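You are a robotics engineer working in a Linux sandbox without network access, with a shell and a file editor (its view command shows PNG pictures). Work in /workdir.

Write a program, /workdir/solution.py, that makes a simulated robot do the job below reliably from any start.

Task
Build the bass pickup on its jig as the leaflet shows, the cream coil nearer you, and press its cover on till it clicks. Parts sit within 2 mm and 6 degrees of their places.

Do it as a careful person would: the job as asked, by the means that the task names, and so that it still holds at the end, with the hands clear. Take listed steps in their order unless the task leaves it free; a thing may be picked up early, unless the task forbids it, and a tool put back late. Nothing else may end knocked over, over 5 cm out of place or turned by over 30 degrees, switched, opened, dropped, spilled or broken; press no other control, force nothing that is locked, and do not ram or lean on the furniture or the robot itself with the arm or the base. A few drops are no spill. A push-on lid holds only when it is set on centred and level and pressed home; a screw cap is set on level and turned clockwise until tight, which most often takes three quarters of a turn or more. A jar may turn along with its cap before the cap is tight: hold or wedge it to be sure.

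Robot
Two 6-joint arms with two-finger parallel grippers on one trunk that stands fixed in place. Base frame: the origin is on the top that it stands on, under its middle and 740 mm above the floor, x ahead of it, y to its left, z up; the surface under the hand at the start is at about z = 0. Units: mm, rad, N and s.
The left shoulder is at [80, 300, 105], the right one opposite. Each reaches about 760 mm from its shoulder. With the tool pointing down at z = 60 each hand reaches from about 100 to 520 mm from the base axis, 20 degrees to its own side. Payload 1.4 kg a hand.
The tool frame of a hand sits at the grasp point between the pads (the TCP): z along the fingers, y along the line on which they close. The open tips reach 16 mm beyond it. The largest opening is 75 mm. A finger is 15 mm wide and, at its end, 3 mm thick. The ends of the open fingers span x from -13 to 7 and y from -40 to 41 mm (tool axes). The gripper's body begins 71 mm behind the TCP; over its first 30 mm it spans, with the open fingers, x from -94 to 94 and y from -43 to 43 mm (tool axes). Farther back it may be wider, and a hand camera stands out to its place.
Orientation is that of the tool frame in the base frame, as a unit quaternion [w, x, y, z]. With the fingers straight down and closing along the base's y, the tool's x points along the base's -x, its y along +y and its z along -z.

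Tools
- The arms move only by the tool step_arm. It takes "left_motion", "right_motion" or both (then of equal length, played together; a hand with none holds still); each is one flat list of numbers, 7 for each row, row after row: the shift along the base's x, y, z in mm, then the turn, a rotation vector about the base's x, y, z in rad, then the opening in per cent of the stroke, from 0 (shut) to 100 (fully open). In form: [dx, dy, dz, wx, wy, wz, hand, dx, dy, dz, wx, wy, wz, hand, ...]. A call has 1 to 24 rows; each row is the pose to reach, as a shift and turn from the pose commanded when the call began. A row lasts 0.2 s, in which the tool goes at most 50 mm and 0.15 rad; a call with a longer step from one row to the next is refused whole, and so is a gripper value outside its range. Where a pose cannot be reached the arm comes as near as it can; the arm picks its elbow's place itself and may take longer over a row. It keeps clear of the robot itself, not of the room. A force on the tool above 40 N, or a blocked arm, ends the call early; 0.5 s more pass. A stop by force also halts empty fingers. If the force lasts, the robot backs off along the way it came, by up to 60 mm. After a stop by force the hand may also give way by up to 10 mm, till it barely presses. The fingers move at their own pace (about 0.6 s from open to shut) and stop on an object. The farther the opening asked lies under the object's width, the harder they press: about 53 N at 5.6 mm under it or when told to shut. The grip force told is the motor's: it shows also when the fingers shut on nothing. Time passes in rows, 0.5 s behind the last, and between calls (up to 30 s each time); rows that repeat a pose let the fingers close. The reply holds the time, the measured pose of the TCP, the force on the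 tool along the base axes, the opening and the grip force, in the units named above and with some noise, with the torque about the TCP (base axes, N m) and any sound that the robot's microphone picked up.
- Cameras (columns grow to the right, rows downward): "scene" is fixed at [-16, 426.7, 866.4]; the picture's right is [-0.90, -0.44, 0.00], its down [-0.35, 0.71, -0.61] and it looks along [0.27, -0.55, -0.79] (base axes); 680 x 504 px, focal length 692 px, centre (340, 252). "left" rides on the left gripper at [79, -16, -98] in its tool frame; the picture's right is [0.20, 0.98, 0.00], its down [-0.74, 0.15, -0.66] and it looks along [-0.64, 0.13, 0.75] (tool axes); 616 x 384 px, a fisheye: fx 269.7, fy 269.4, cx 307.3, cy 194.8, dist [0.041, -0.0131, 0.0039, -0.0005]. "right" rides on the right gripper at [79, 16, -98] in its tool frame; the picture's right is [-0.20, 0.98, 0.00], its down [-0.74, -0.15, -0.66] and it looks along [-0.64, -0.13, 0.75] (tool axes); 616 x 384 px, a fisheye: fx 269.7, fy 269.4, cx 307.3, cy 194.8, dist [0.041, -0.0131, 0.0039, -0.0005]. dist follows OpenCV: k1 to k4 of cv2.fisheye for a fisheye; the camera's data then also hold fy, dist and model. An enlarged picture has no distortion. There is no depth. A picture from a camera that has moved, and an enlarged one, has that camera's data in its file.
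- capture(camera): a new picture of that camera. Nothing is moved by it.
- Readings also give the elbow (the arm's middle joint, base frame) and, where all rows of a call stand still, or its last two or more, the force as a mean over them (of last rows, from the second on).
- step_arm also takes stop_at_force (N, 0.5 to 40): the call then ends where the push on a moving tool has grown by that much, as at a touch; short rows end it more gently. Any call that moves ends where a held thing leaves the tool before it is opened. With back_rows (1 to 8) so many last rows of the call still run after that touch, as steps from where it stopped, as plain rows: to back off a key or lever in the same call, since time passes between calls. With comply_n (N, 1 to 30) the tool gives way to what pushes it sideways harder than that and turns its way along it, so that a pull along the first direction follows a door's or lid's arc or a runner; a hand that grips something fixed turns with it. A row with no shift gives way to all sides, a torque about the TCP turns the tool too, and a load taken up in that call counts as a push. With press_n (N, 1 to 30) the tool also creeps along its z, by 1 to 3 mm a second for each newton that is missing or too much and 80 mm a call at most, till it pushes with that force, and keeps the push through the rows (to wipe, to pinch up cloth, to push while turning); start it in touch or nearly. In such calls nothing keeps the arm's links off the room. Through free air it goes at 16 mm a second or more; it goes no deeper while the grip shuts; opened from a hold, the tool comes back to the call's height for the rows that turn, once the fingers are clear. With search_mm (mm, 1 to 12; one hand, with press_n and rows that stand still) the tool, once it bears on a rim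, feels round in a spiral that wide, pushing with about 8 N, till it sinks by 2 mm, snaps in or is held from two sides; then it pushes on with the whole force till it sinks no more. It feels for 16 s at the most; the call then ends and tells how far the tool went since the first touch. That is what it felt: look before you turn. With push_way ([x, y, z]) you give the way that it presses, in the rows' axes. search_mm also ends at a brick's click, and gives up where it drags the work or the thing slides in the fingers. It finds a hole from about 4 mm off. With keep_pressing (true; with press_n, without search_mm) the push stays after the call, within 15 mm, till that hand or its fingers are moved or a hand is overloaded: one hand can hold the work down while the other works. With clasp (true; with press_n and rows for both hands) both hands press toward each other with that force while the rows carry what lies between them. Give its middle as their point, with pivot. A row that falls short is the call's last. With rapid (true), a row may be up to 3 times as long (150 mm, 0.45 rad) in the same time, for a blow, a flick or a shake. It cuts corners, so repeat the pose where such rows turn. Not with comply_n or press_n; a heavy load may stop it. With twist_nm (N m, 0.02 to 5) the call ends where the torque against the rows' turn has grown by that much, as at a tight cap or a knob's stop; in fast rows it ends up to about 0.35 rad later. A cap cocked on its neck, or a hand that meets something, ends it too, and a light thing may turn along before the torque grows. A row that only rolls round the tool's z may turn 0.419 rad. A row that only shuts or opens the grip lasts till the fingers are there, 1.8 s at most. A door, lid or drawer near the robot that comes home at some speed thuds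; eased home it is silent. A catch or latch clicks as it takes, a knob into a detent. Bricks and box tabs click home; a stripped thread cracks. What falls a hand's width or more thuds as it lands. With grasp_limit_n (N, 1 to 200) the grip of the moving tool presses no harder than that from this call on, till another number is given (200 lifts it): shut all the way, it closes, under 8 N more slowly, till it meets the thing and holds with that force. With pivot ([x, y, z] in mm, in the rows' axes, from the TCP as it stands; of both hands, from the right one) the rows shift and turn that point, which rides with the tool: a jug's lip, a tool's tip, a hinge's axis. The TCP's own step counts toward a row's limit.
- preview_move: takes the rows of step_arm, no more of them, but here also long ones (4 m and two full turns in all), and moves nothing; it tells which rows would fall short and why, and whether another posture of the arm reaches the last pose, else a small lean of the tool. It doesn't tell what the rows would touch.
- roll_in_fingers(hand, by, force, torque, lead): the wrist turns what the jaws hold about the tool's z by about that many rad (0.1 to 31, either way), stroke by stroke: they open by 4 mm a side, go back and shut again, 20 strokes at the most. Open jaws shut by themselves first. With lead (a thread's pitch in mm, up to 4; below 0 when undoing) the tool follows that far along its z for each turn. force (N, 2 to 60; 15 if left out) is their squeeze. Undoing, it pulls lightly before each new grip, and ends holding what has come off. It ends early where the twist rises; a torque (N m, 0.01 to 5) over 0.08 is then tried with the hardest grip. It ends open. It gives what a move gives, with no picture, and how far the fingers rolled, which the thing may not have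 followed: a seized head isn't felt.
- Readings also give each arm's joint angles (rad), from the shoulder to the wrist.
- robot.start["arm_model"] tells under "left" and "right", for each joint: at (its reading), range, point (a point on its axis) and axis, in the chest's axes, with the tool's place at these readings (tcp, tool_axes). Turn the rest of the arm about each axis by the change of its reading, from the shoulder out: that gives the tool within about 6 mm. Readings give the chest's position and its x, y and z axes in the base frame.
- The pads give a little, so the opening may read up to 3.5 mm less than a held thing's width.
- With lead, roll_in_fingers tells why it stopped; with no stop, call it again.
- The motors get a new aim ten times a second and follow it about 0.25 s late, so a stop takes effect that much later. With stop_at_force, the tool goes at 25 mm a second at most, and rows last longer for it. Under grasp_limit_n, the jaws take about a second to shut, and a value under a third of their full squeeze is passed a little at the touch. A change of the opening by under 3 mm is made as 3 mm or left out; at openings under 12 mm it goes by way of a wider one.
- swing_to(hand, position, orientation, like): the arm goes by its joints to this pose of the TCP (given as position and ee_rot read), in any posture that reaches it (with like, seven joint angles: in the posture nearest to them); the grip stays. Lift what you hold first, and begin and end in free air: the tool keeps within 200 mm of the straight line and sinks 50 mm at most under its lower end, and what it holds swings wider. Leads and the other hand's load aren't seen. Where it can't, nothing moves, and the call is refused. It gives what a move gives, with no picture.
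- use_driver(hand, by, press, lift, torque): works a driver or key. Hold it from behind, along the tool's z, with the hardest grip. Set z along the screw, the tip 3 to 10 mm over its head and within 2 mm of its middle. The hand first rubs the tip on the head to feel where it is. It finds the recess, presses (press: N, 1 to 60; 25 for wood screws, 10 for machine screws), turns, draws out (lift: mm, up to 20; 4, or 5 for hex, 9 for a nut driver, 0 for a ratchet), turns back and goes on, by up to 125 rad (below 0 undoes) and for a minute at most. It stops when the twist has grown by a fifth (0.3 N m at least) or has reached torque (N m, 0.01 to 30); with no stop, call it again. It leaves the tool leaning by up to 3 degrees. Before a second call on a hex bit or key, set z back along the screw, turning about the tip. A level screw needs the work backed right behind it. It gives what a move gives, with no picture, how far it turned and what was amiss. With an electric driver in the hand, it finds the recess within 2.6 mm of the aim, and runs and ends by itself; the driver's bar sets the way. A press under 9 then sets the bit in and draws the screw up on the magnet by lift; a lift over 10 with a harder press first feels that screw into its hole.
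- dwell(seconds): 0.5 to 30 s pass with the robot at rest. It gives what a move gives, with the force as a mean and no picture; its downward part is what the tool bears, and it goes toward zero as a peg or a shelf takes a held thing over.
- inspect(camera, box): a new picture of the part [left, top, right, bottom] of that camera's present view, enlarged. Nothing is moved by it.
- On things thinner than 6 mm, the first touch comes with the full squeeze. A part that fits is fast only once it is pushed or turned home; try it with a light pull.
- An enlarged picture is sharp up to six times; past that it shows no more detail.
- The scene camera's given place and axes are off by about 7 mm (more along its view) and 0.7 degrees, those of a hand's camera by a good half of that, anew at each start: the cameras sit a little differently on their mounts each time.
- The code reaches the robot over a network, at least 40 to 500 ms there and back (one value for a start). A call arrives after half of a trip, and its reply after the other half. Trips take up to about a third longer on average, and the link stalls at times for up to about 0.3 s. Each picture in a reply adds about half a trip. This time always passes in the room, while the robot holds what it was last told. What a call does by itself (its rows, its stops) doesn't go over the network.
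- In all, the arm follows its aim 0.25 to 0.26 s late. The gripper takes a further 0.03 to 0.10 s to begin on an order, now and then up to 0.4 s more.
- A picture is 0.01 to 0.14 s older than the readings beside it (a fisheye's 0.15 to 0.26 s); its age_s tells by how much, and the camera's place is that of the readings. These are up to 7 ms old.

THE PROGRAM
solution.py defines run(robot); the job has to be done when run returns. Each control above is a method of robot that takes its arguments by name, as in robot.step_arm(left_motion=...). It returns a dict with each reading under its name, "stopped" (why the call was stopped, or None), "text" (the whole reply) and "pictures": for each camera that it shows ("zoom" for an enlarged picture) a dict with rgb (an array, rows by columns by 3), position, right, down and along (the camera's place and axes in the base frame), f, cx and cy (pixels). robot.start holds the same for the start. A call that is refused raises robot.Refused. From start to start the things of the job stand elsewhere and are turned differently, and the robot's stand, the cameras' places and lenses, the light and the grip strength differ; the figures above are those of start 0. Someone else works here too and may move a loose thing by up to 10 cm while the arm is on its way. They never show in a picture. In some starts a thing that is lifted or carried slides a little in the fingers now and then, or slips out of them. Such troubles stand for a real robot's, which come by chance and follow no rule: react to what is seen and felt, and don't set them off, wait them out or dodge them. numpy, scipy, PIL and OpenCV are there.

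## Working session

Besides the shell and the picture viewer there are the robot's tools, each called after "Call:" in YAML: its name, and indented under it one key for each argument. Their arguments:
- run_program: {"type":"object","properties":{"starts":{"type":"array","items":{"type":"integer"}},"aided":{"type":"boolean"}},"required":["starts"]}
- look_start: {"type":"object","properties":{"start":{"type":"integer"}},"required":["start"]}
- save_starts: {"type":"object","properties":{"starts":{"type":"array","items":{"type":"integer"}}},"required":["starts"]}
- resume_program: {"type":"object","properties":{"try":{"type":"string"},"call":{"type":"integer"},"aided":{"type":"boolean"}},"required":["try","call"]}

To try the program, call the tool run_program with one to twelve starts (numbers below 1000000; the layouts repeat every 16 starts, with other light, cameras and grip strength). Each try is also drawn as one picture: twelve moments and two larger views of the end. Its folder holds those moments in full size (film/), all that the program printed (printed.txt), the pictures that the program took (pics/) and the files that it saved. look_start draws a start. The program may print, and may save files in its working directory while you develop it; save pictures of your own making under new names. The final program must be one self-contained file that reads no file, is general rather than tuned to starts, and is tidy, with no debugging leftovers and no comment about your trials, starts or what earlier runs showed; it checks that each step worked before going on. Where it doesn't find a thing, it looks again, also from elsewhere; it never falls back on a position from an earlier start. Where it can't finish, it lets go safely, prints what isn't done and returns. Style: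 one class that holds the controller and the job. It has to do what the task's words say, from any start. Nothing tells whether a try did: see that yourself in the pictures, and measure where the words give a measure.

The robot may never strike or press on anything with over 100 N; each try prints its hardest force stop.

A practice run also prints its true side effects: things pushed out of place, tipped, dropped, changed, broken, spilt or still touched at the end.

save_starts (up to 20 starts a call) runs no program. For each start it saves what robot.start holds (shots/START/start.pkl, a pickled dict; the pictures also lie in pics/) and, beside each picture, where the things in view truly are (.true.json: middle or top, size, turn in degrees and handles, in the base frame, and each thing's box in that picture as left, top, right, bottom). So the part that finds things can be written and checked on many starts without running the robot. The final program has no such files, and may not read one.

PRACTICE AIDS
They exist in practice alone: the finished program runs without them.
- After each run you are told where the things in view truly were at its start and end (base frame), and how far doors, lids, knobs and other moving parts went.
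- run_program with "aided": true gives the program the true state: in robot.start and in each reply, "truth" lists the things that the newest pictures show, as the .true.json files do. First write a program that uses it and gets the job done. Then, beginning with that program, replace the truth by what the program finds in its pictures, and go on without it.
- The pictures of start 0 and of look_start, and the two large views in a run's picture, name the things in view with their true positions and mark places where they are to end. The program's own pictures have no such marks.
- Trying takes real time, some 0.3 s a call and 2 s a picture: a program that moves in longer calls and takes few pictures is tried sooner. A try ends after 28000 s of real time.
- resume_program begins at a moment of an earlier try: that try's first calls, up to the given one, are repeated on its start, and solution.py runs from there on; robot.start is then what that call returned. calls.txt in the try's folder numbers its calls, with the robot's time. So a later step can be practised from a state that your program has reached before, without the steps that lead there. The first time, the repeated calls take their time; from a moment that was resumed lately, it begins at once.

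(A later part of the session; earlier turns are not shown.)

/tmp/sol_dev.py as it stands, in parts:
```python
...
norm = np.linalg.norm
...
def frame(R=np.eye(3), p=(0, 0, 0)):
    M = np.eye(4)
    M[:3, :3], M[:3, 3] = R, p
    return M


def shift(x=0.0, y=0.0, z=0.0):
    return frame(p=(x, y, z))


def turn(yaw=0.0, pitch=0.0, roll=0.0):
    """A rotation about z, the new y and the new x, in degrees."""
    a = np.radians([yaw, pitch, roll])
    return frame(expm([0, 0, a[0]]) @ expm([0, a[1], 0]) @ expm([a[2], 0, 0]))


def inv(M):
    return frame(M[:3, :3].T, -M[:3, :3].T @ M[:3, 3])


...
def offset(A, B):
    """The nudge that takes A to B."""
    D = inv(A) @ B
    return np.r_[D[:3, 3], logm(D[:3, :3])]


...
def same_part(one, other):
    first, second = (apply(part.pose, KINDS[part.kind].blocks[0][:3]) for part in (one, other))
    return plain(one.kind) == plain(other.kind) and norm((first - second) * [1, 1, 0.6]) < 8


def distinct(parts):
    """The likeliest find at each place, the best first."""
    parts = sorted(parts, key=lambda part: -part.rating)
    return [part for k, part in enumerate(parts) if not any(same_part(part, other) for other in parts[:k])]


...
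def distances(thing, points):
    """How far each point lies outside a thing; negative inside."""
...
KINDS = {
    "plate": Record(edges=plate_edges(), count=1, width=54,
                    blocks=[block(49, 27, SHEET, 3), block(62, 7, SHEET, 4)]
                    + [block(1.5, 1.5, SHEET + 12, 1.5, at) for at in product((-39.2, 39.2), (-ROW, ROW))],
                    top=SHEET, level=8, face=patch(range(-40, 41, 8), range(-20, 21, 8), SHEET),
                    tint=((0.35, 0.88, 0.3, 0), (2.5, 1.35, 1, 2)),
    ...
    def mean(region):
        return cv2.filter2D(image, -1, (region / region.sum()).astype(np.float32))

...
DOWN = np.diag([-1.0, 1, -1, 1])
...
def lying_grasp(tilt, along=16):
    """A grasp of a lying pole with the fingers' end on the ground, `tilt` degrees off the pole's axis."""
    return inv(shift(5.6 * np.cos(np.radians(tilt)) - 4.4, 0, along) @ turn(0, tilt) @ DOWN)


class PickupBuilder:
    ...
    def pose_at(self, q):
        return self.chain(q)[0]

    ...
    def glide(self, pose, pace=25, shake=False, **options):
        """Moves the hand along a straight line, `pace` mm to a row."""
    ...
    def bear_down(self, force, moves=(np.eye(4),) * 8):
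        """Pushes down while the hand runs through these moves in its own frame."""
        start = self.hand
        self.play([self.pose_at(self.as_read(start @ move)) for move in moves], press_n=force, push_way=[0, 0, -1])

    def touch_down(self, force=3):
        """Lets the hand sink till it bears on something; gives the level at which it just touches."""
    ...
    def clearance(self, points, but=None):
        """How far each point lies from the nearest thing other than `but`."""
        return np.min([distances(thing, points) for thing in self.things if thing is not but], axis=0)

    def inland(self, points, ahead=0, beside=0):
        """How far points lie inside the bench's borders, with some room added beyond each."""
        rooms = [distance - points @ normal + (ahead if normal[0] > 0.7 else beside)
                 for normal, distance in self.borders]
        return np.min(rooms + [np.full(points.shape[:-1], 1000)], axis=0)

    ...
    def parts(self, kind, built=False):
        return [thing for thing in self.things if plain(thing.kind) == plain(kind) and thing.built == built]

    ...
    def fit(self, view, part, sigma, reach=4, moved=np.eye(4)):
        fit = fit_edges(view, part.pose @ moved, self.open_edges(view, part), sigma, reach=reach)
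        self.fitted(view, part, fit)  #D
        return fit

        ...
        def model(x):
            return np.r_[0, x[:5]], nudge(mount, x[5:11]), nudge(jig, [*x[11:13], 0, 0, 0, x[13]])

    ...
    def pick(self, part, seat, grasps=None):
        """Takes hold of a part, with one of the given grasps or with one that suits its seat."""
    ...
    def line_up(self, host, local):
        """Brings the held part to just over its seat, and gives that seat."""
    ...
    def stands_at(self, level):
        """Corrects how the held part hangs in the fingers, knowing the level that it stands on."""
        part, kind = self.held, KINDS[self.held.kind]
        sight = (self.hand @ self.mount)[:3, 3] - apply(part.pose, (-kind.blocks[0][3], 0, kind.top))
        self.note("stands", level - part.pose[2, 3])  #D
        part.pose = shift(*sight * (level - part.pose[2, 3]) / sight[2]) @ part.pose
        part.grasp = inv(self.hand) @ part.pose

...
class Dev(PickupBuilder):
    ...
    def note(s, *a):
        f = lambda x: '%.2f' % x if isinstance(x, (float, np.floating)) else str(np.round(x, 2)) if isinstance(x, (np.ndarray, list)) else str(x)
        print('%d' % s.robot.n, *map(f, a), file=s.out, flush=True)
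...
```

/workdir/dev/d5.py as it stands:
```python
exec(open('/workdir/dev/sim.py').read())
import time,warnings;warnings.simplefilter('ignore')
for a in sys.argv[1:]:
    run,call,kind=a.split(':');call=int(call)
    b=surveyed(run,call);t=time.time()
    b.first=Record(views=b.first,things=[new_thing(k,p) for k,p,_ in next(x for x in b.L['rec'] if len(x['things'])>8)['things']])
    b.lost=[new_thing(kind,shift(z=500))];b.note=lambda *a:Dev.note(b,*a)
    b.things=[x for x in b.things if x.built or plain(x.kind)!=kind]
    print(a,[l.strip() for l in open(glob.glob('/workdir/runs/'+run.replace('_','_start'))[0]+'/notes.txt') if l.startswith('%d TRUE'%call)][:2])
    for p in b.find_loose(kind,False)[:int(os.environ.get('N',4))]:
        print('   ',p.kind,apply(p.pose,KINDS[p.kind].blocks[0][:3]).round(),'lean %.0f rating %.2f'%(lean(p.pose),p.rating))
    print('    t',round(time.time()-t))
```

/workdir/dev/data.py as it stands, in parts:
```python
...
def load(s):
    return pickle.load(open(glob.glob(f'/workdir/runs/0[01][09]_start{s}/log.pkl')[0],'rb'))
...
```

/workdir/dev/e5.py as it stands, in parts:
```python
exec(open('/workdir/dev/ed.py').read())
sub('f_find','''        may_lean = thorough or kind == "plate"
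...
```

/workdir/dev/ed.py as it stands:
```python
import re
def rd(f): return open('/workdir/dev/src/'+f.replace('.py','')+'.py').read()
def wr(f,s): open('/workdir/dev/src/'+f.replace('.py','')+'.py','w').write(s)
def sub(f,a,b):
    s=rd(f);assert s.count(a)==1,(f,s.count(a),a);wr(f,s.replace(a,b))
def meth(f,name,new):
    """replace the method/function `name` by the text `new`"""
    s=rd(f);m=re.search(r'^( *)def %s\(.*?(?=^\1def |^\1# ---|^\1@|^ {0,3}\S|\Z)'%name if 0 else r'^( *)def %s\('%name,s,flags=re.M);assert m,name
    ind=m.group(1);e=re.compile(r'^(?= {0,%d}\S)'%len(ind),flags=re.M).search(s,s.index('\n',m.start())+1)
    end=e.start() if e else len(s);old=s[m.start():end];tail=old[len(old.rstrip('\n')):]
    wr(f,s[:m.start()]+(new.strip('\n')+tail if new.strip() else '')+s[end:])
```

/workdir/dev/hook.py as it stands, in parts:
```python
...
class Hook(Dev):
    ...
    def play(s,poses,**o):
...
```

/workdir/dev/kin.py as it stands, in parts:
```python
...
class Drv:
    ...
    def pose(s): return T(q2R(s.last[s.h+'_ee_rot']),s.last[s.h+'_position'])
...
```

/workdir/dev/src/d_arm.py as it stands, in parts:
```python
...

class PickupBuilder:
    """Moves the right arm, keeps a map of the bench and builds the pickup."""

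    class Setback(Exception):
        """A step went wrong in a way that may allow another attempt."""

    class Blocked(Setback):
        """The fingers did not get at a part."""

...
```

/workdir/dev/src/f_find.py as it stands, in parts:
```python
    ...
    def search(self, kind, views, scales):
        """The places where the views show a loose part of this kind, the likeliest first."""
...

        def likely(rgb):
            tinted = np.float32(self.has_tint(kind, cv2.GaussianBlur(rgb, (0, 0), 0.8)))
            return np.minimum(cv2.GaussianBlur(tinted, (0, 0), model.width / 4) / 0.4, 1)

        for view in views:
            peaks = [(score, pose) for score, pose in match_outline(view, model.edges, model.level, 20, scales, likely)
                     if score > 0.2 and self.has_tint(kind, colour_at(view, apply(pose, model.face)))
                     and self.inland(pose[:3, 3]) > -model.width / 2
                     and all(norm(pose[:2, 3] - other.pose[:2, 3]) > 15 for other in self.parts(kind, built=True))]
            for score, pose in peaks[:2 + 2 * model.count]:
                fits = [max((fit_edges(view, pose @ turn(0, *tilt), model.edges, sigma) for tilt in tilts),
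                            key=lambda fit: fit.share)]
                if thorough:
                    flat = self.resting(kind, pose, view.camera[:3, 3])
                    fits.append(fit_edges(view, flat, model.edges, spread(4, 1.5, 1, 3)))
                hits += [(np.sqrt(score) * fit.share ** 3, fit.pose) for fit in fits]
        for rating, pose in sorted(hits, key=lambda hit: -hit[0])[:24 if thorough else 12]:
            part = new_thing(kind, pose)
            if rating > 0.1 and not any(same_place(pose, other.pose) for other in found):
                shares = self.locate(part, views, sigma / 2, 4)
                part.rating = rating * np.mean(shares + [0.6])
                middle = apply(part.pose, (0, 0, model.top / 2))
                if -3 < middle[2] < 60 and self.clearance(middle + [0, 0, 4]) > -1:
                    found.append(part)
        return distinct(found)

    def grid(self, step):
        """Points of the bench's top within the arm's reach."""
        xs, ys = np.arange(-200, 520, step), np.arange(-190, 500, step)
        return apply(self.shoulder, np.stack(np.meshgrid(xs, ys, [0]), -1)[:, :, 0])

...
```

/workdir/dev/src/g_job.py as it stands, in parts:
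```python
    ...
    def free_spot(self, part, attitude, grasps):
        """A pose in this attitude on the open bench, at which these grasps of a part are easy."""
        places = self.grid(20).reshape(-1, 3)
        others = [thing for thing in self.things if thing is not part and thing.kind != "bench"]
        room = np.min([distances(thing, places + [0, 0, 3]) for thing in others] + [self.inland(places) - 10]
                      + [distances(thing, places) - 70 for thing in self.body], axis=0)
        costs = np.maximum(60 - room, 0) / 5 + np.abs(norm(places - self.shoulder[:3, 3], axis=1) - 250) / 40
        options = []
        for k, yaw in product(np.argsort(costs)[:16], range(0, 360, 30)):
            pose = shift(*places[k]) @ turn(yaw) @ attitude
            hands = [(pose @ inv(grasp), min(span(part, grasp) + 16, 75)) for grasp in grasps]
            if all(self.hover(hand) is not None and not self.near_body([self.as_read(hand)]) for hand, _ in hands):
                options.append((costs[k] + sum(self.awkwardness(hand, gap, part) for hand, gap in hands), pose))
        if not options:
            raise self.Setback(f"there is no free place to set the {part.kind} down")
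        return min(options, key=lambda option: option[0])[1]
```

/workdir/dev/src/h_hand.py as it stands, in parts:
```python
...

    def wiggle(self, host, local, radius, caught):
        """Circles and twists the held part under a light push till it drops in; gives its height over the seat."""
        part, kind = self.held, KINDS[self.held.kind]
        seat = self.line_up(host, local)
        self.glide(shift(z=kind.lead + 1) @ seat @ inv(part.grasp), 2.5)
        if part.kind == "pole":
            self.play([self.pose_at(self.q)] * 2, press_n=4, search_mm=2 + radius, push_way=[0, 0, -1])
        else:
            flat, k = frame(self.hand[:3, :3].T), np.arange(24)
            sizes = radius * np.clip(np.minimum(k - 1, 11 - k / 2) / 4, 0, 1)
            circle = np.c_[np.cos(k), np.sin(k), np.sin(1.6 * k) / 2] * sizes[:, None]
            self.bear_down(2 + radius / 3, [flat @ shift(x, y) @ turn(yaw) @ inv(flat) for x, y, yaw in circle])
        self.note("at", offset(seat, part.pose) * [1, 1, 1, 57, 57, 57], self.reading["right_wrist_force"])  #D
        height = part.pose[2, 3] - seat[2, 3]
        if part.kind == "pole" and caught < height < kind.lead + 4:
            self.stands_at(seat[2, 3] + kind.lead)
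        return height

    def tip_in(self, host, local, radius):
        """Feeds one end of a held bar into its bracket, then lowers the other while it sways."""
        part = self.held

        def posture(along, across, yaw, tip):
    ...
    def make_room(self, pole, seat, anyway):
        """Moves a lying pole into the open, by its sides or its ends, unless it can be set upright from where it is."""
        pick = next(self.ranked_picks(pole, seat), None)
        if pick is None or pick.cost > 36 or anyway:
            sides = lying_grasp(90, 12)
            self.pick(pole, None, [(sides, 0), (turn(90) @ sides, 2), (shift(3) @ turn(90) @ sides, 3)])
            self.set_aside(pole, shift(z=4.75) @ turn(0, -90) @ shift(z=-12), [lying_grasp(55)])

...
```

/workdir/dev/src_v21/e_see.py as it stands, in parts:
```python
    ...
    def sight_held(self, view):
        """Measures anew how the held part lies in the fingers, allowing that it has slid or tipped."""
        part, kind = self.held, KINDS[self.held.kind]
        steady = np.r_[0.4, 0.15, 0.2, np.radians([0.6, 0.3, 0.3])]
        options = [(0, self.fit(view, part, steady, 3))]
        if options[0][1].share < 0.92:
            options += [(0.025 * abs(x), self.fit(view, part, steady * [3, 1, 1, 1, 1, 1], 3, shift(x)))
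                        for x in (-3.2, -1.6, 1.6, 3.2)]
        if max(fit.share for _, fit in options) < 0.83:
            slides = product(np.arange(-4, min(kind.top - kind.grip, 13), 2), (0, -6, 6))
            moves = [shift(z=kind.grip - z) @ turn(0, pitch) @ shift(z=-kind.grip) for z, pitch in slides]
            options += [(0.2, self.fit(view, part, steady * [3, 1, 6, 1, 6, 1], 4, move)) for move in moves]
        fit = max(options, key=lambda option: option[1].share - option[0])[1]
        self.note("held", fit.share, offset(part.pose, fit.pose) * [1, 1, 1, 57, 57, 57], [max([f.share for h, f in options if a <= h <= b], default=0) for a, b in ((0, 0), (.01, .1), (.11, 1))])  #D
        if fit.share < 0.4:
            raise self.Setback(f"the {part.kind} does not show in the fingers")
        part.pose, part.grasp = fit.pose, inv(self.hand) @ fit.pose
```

View /workdir/v/s.png

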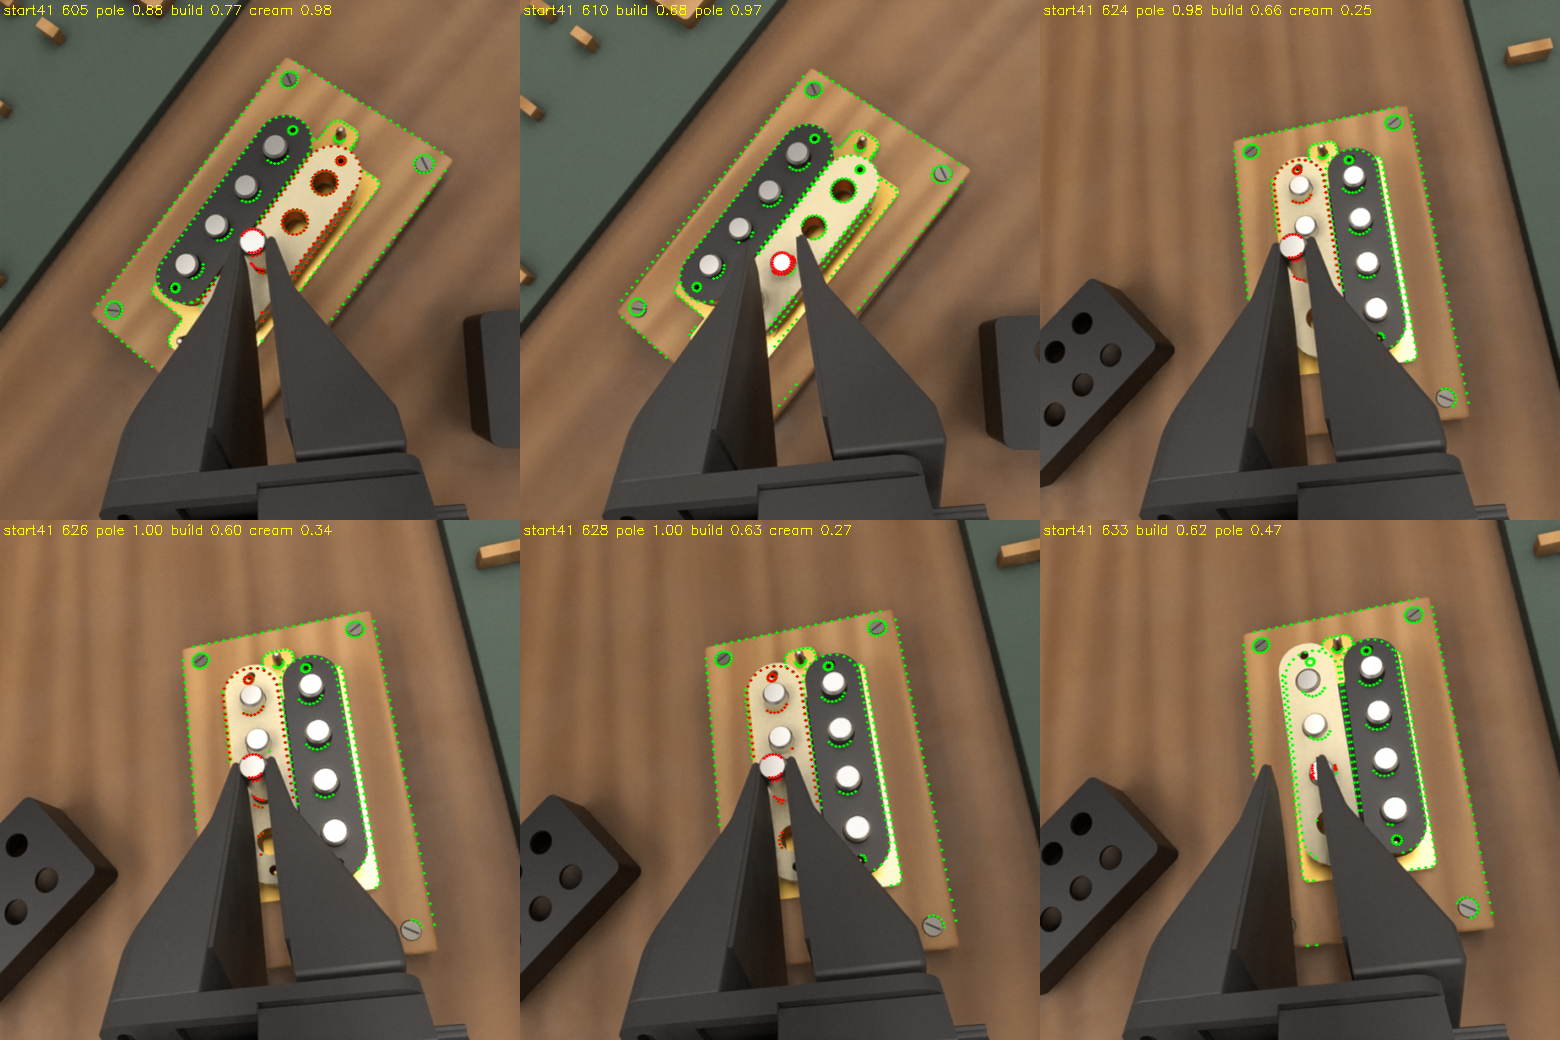

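```bash
cd /workdir; python3 - <<'EOF'
import glob,re,pickle,numpy as np
for f in sorted(glob.glob('runs/03[0-8]_*/log.pkl')):
    L=pickle.load(open(f,'rb'));o=[];last=None
    for r in L['rec']:
        if r['held'] in('pole','cover'):
            h=[x for x in r['fits'] if x[0].endswith('coil')]
            b=[x for x in r['fits'] if x[0]=='build']
            nb=sum(k=='pole' and bu for k,_,bu in r['things'])
            if b and (last is None or last[0]!=(nb,r['held'])): last=[(nb,r['held']),[],[]];o.append(last)
            if h: last[1].append(h[0][4])
            if b: last[2].append(b[0][4])
    print(f[5:17],' '.join('%3d/%2d'%(100*np.mean(a or [0]),100*np.mean(b)) for _,a,b in o))
EOF
grep -h "since the first touch" runs/03[5-8]_*/notes.txt | sed -E 's/.*(stopped in row [0-9]+ \(right hand\): [^;]*;|None).*since the first touch: (\[[^]]*\]).*/\1 \2/' | sed -E 's/stopped in row [0-9]+ \(right hand\): //' | awk '{print}' | sort | awk -F'[' '{print $1}' | uniq -c
```

```text
030_start132  95/74  88/74  46/66  49/65  99/80  98/78  99/75  98/74   0/83
030_start137  96/89  93/78  93/73  93/77  99/83  98/83  99/88  94/67   0/86
030_start156  93/80  90/80  92/76  97/88  93/73  90/76  87/78  91/83   0/90
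030_start159  94/72  77/80  92/70  92/74  90/72  83/76  90/75
031_start159 
032_start159 
033_start170  96/79  62/77  67/83  93/86  99/87  95/79  97/81  97/82   0/86
033_start175  96/75  99/86  98/84  93/78  96/75  95/82
034_start175  99/81
035_start176  96/85  98/74  98/77  94/85  99/73  98/83  95/84  97/82   0/96
035_start179  49/72  98/76  98/81  76/74  99/78  89/77  97/73  97/76   0/95
035_start181  84/74  92/68  94/69  93/73  81/79  75/74  73/78  76/82   0/81
035_start183  90/71  94/70  95/73  87/73  93/72  79/67  92/65  61/75   0/74
035_start189  94/76  92/75  92/78  95/82  98/79  92/69  98/72  96/72   0/90
035_start191  94/82  72/76  94/82  78/79  92/78  94/81  91/82  93/81   0/92
036_start177  96/90  94/78  93/70  90/77  95/82  99/85  99/85  97/87   0/94
036_start178  95/80  90/81  96/75  94/85  91/80  99/78  84/67  96/77   0/87
036_start180  97/90  69/77  61/75  90/77  99/85  91/76  86/71  96/87   0/83
036_start182  93/73  92/79  91/73  96/74  99/90  98/93  90/68  99/82   0/95
036_start184  51/73  94/75  93/70  92/78  96/75  99/79  99/80  97/72   0/93
036_start185  96/82  94/87  91/82  93/83  95/90  99/86  99/77  77/69   0/84
036_start186  95/82  94/78  92/80  96/85  98/89  97/90  97/71  93/70   0/94
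036_start187  92/77  86/68  95/73  90/84  85/73  78/68  78/67  76/67   0/81
036_start188  95/81  96/80  92/76  92/80  92/87  97/80  84/84  85/72   0/95
036_start190  77/76  79/82  41/73  68/77  99/79  78/61  92/75  98/75   0/82
037_start32/ 
037_start33/ 
037_start38/ 
037_start40/  94/76  92/78  92/75  93/82  94/84  90/74  95/74  94/75   0/90
037_start42/  78/80  94/79  71/78  76/81  99/83  98/85  97/85  98/86   0/99
037_start45/ 
038_start33/  96/82  96/81  97/75  94/78  92/85  89/85  81/75  97/84   0/72
038_start34/  91/81  96/69  88/70  93/70  96/76  91/82  83/74
038_start38/  94/90  98/86  94/89  96/92  99/87  99/87  95/87
038_start41/  96/93  96/88  78/73  93/82  99/76  98/77  28/62
038_start45/ 
038_start46/  82/76  59/83  72/78  70/78  94/68  99/77
    100 None 
     79 it sank and bears again, or is held from two sides; 
```

```bash
cd /workdir; python3 - <<'EOF'
import glob,re,numpy as np
R=[]
for f in sorted(glob.glob('runs/03[5-8]_*/notes.txt')):
    T={int(l.split()[0]):float(l.split()[1]) for l in open(f.replace('notes','calls'))}
    last=None
    for l in open(f):
        m=re.search(r'^(\d+) !! (None|stopped).*?since the first touch: \[(.*?)\]',l)
        if m: n=int(m.group(1));last=(m.group(2)=='None',np.array(m.group(3).split(','),float),T[n]-T[n-1])
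        m=re.match(r'\d+ HEIGHT (\S+) (\S+)',l)
        if m and last: R.append((last[0],np.hypot(*last[1][:2]),last[1][2],last[2],float(m.group(1)),float(m.group(2))));last=None
R=np.array(R);np.set_printoptions(precision=1,suppress=True,linewidth=200)
for k in(1,0):
    X=R[R[:,0]==k];print('None' if k else 'sank',len(X))
    for j,n in enumerate(['lateral','dz','secs','height']): print('  ',n,np.percentile(X[:,j+1],[0,10,25,50,75,90,100]))
    print('   not in',(X[:,4]>X[:,5]).sum())
print(R[(R[:,0]==1)&(R[:,1]>2.5)])
EOF
grep -v "None stops so far" runs/038_start38/notes.txt | awk '$1>=735 && $1<=800' | grep -vE "found|doubts|border|mat " | cut -c1-150 | head -40;  grep -v "None stops so far" runs/038_start34/notes.txt | awk '$1>=880' | grep -vE "doubts|border|mat |found [^p]" | cut -c1-190 | grep -v preview | head -40
```

```text
None 100
   lateral [0.1 0.3 0.4 0.6 0.8 1.  5.4]
   dz [-1.1 -0.1 -0.1  0.   0.1  0.1  0.3]
   secs [17.9 19.2 19.5 19.8 20.1 20.2 20.7]
   height [ 0.2  0.9  1.4  2.3  3.1  5.4 11.7]
   not in 0
sank 79
   lateral [0.3 1.4 2.2 2.7 3.3 4.1 5.3]
   dz [-18.5 -17.4 -16.4 -15.5 -14.4 -12.5  -0.7]
   secs [ 2.9  7.9  8.9 11.8 12.7 13.2 15.8]
   height [-0.9  1.4  2.1  2.7  3.6  4.6 13.5]
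   not in 0
[[ 1.   4.7 -0.6 18.   8.2 13.7]
 [ 1.   5.4  0.  18.1 10.5 15.5]
 [ 1.   3.7 -0.2 18.4  6.6 13.7]
 [ 1.   2.8 -0.7 18.1  7.1 13.7]
 [ 1.   5.  -0.3 18.1 11.7 15.5]]
736 track 0.98 90.00 4.74
739 !! stopped in row 3 (right hand): the force on the tool changed by as much as was asked; the commanded pose now lies on the row's line, as far alo
739 down [-0.05 -0.48  4.86] [-0.2  0.5  1.7]
740 !! stopped in row 3 (right hand): the force on the tool changed by as much as was asked; the commanded pose now lies on the row's line, as far alo
740 down [-0.05 -0.58  4.86] [0.2 0.3 3.1]
741 !! stopped in row 3 (right hand): the force on the tool changed by as much as was asked; the commanded pose now lies on the row's line, as far alo
741 down [ 0.17 -0.89  4.86] [-1.2 -0.1  1. ]
742 !! stopped in row 3 (right hand): the force on the tool changed by as much as was asked; the commanded pose now lies on the row's line, as far alo
742 down [-0.03 -0.59  4.86] [-0.9 -0.6  2.1]
743 down [ 0.07 -0.79  3.96] [-1.2  1.6  9.5]
743 SETBACK the fingers did not get down beside the pole 
743 == pole [ 351.25 -145.96    4.74] 90.00 1777.80
744 plan 43.68 0.00 12.88 40.00 0 0 0.00
747 track 0.98 90.00 4.73
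750 !! stopped in row 3 (right hand): the force on the tool changed by as much as was asked; the commanded pose now lies on the row's line, as far alo
750 down [-1.01 -0.13  4.57] [-2.8 -0.8 -0.4]
751 !! stopped in row 3 (right hand): the force on the tool changed by as much as was asked; the commanded pose now lies on the row's line, as far alo
751 down [-1.24  0.14  4.24] [2.2 1.4 4.1]
752 down [-0.97 -0.3   3.79] [2.7 1.4 9.4]
752 SETBACK the fingers did not get down beside the pole 
779 TRUE pole 348,-161,5
779 == pole [ 358.11 -170.59    4.75] 90.00 1846.40
779 plan 45.56 0.00 -75.00 25.50 0 0 0.00
781 track 0.90 90.00 4.73
784 !! stopped in row 3 (right hand): the force on the tool changed by as much as was asked; the commanded pose now lies on the row's line, as far alo
784 down [0.42 0.09 3.54] [-0.4  0.4  2.6]
785 !! stopped in row 2 (right hand): the force on the tool changed by as much as was asked; the commanded pose now lies on the row's line, as far alo
785 down [0.21 0.95 3.54] [-1.  -0.6  1.9]
786 !! stopped in row 2 (right hand): the force on the tool changed by as much as was asked; the commanded pose now lies on the row's line, as far alo
786 down [0.43 0.47 3.46] [ 0.  -0.5  3. ]
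787 down [-0.12  1.07  2.83] [-0.4 -1.3  7.6]
787 SETBACK the fingers did not get down beside the pole 
787 == pole [ 357.19 -169.73    4.73] 90.00 1874.80
788 plan 45.76 0.00 101.81 25.50 0 0 0.00
792 track 0.96 90.00 4.74
795 !! stopped in row 3 (right hand): the force on the tool changed by as much as was asked; the commanded pose now lies on the row's line, as far alo
795 down [ 0.14 -0.11  5.06] [-0.3  1.5  1.9]
796 !! stopped in row 3 (right hand): the force on the tool changed by as much as was asked; the commanded pose now lies on the row's line, as far alo
796 down [ 0.06 -0.03  5.06] [-0.8 -1.2  1.5]
797 !! stopped in row 3 (right hand): the force on the tool changed by as much as was asked; the commanded pose now lies on the row's line, as far alo
912 plan 243.22 31.48 135.00 17.50 9.75 12 0.00
920 SETBACK the hand did not get where it was sent 
945 found pole 227,120,12:0.24 -45,-319,4:0.11 517,-172,12:0.10
945 TRUE pole 58,7,5
970 found pole -104,61,4:0.24 -106,40,12:0.20 -42,63,4:0.17
970 TRUE pole 58,7,5
970 == pole [-106.8   40.1    0. ] 0.00 1846.00
1014 plan 246.44 31.48 135.00 14.50 9.75 10 0.00
1022 SETBACK the hand did not get where it was sent 
1047 found pole 227,119,12:0.20 104,-399,4:0.13 -96,57,4:0.13
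1047 TRUE pole 58,7,5
1047 STOP ^^^^^^^^^^^^^
  File "solution.py", line 2051, in build
    r=super().build(*a); s.surveys=0; return r
  File "solution.py", line 1884, in build
    part = self.choose(kind)
  File "solution.py", line 1308, in choose
    self.find_parts(thorough)
    ~~~~~~~~~~~~~~~^^^^^^^^^^
  File "solution.py", line 2047, in find_parts
    if s.surveys>4: raise RuntimeError('harness: too many surveys')
                    ^^^^^^^^^^^^^^^^^^^^^^^^^^^^^^^^^^^^^^^^^^^^^^^
RuntimeError: harness: too many surveys
1048 END t 1943.00
```

```bash
cd /workdir; grep -E "plan|mat |== " runs/038_start38/notes.txt | awk '$1>=700' | cut -c1-100; python3 dev/show.py 038_38 -s520 736 747 781
```

```text
720 == pole [ 358.11 -171.59    4.75] 90.00 1732.20
721 plan 41.56 0.00 -75.00 25.50 0 0 0.00
732 == pole [ 356.97 -169.28    4.74] 90.00 1754.10
733 plan 41.66 0.00 101.77 25.50 0 0 0.00
743 == pole [ 351.25 -145.96    4.74] 90.00 1777.80
744 plan 43.68 0.00 12.88 40.00 0 0 0.00
779 mat 8018.99 268 [ 422. -128.]
779 == pole [ 358.11 -170.59    4.75] 90.00 1846.40
779 plan 45.56 0.00 -75.00 25.50 0 0 0.00
787 == pole [ 357.19 -169.73    4.73] 90.00 1874.80
788 plan 45.76 0.00 101.81 25.50 0 0 0.00
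801 == pole [ 350.95 -146.07    4.74] 90.00 1902.40
802 plan 47.70 0.00 12.69 40.00 0 0 0.00
839 mat 7989.37 268 [ 422. -128.]
839 == pole [ 358.11 -170.59    4.75] 90.00 1974.60
839 plan 49.56 0.00 -75.00 25.50 0 0 0.00
846 == pole [ 357.54 -170.15    4.74] 90.00 2000.00
847 plan 49.63 0.00 101.57 25.50 0 0 0.00
856 == pole [ 351.31 -146.23    4.74] 90.00 2021.80
857 plan 51.62 0.00 12.55 40.00 0 0 0.00
891 mat 8004.59 268 [ 422. -128.]
891 == pole [ 358.11 -171.59    4.75] 90.00 2088.90
891 plan 53.56 0.00 -75.00 25.50 0 0 0.00
897 == pole [ 357.48 -170.08    4.74] 90.00 2113.50
898 plan 53.68 0.00 101.84 25.50 0 0 0.00
910 == pole [ 351.33 -146.3     4.74] 90.00 2140.30
911 plan 55.65 0.00 12.09 40.00 0 0 0.00
945 mat 8015.72 268 [ 422. -128.]
945 == pole [ 358.11 -171.59    4.75] 90.00 2207.70
945 plan 57.56 0.00 -75.00 25.50 0 0 0.00
984 mat 8020.16 268 [ 422. -128.]
```

View /workdir/v/s.png

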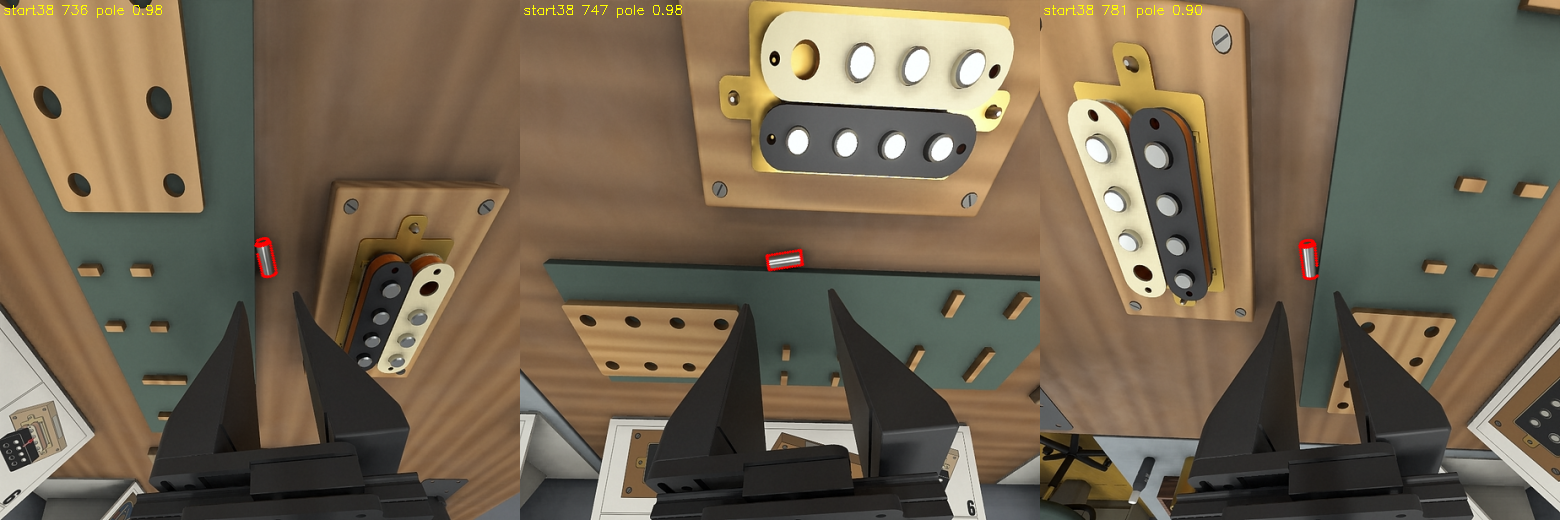

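```bash
cd /workdir; cat > dev/e6.py <<'EOF'
exec(open('/workdir/dev/ed.py').read())
# held fit
sub('e_see','''        if max(fit.share for _, fit in options) < 0.83:
''','''        chance = np.clip(7 / (options[0][1].count + 1), 0.06, 0.2)
        if max(fit.share for _, fit in options) < 1 - 0.85 * chance:
''')
sub('e_see','''options += [(0.2, self.fit(view, part, steady * [3, 1, 6, 1, 6, 1], 4, move)) for move in moves]''',
'''options += [(chance, self.fit(view, part, steady * [3, 1, 6, 1, 6, 1], 4, move)) for move in moves]''')
sub('e_see','''[max([f.share for h, f in options if a <= h <= b], default=0) for a, b in ((0, 0), (.01, .1), (.11, 1))]''',
'''[max([f.share for h, f in o], default=0) for o in (options[:1], [o for o in options[1:] if o[0] != chance], [o for o in options if o[0] == chance])]''')
# pole: plain touch first
meth('h_hand','wiggle','''
    def wiggle(self, host, local, radius, caught):
        """Circles and twists the held part under a light push till it drops in; gives its height over the seat."""
        part, kind = self.held, KINDS[self.held.kind]
        seat = self.line_up(host, local)
        self.glide(shift(z=kind.lead + 1) @ seat @ inv(part.grasp), 2.5)
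        if part.kind == "pole":
            self.touch_down()
            self.note("plain", part.pose[2, 3] - seat[2, 3], caught)  #D
            if part.pose[2, 3] - seat[2, 3] >= caught:
                self.play([self.pose_at(self.q)] * 2, press_n=4, search_mm=2 + radius, push_way=[0, 0, -1])
        else:
            flat, k = frame(self.hand[:3, :3].T), np.arange(24)
            sizes = radius * np.clip(np.minimum(k - 1, 11 - k / 2) / 4, 0, 1)
            circle = np.c_[np.cos(k), np.sin(k), np.sin(1.6 * k) / 2] * sizes[:, None]
            self.bear_down(2 + radius / 3, [flat @ shift(x, y) @ turn(yaw) @ inv(flat) for x, y, yaw in circle])
        self.note("at", offset(seat, part.pose) * [1, 1, 1, 57, 57, 57], self.reading["right_wrist_force"])  #D
        height = part.pose[2, 3] - seat[2, 3]
        if part.kind == "pole" and caught < height < kind.lead + 4:
            self.stands_at(seat[2, 3] + kind.lead)
        return height
''')
# lying poles by their ends
sub('d_arm','''class PickupBuilder:''','''def end_grasp(tilt, beside):
    """A grasp of a lying pole by its ends, with the fingers `beside` its axis."""
    ground = shift(-4.4, 0, 12) @ turn(0, 90) @ turn(90)
    return inv(ground @ shift(beside, 0, 5.6 * np.sin(np.radians(tilt))) @ turn(0, -tilt) @ DOWN)


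class PickupBuilder:''')
sub('h_hand','''            sides = lying_grasp(90, 12)
            self.pick(pole, None, [(sides, 0), (turn(90) @ sides, 2), (shift(3) @ turn(90) @ sides, 3)])
''','''            ends = [(end_grasp(tilt, beside), 2 + abs(beside) / 2)
                    for tilt, beside in ((0, 0), (0, 3), (0, 5.5), (20, -2), (20, -4.5), (39, -2), (39, -3.5))]
            self.pick(pole, None, [(lying_grasp(90, 12), 0)] + ends)
''')
sub('g_job','''[self.inland(places) - 10]''','''[self.inland(places) - 10, places[:, 0] - 50]''')
sub('g_job','''        room = np.min([distances(thing, places + [0, 0, 3]) for thing in others] + [self.inland(places) - 10, places[:, 0] - 50]
                      + [distances(thing, places) - 70 for thing in self.body], axis=0)
''','''        room = np.min([distances(thing, places + [0, 0, 3]) for thing in others] + [self.inland(places) - 10]
                      + [distances(thing, places) - 70 for thing in self.body], axis=0)
''')
sub('g_job','''        places = self.grid(20).reshape(-1, 3)
''','''        places = self.grid(20).reshape(-1, 3)
        places = places[(places[:, 0] > 90) & (self.inland(places) > 45)]
''')
sub('f_find','''                if -3 < middle[2] < 60 and self.clearance(middle + [0, 0, 4]) > -1:
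                    found.append(part)
        return distinct(found)''','''                if -3 < middle[2] < 60 and self.clearance(middle + [0, 0, 4]) > -1:
                    found.append(part)
        return distinct(part for part in found if not any(same_part(part, old) for old in self.parts(kind, built=True)))''')
sub('f_find','''                     and self.inland(pose[:3, 3]) > -model.width / 2
                     and all(norm(pose[:2, 3] - other.pose[:2, 3]) > 15 for other in self.parts(kind, built=True))]
''','''                     and self.inland(pose[:3, 3]) > -model.width / 2]
''')
EOF
python3 dev/e6.py; N=5 python3 dev/d5.py 038_46:274:spacer 038_46:366:spacer "038_45:626:cream coil" | grep -v doubts; python3 dev/show.py -s520 -raw 038_46 258 260 262 038_45 610 612 614
```

```text
038_46:274:spacer ['274 TRUE spacer [ 387. -100.   18.] [15. 21.] -90.00', '274 TRUE spacer [ 209. -133.   28.] [20. 35.] -62.00']
    spacer on its side [ 388. -102.   14.] lean 2 rating 0.53
    spacer on its side [392. -96.   9.] lean 1 rating 0.39
    spacer on its side [ 376. -106.   28.] lean 3 rating 0.27
    spacer on its side [351. 189.   9.] lean 0 rating 0.24
    spacer on its side [359. 366.   4.] lean 2 rating 0.19
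    t 20
038_46:366:spacer ['366 TRUE spacer [ 237. -133.   23.] [20. 26.] -90.00', '366 TRUE spacer [ 208. -133.   28.] [20. 35.] -63.00']
    spacer [ 232. -140.   36.] lean 4 rating 0.47
    spacer [ 234. -125.   25.] lean 1 rating 0.40
    spacer [ 211. -127.   43.] lean 5 rating 0.27
    spacer on its side [354. 189.   8.] lean 3 rating 0.24
    spacer on its side [363. 368.   3.] lean 1 rating 0.22
    t 19
038_45:626:cream coil ['626 TRUE spacer [ 248. -133.   23.] [20. 26.] 90.00', '626 TRUE spacer [ 287. -133.   23.] [20. 26.] -90.00']
    cream coil on its side [ 215. -127.   15.] lean 1 rating 0.22
    cream coil on its side [ 215. -143.   15.] lean 1 rating 0.21
    cream coil [ 227. -141.   35.] lean 3 rating 0.19
    cream coil on its side [328. 129.   1.] lean 1 rating 0.19
    cream coil on its side [ 214. -157.   15.] lean 1 rating 0.17
    t 21
```

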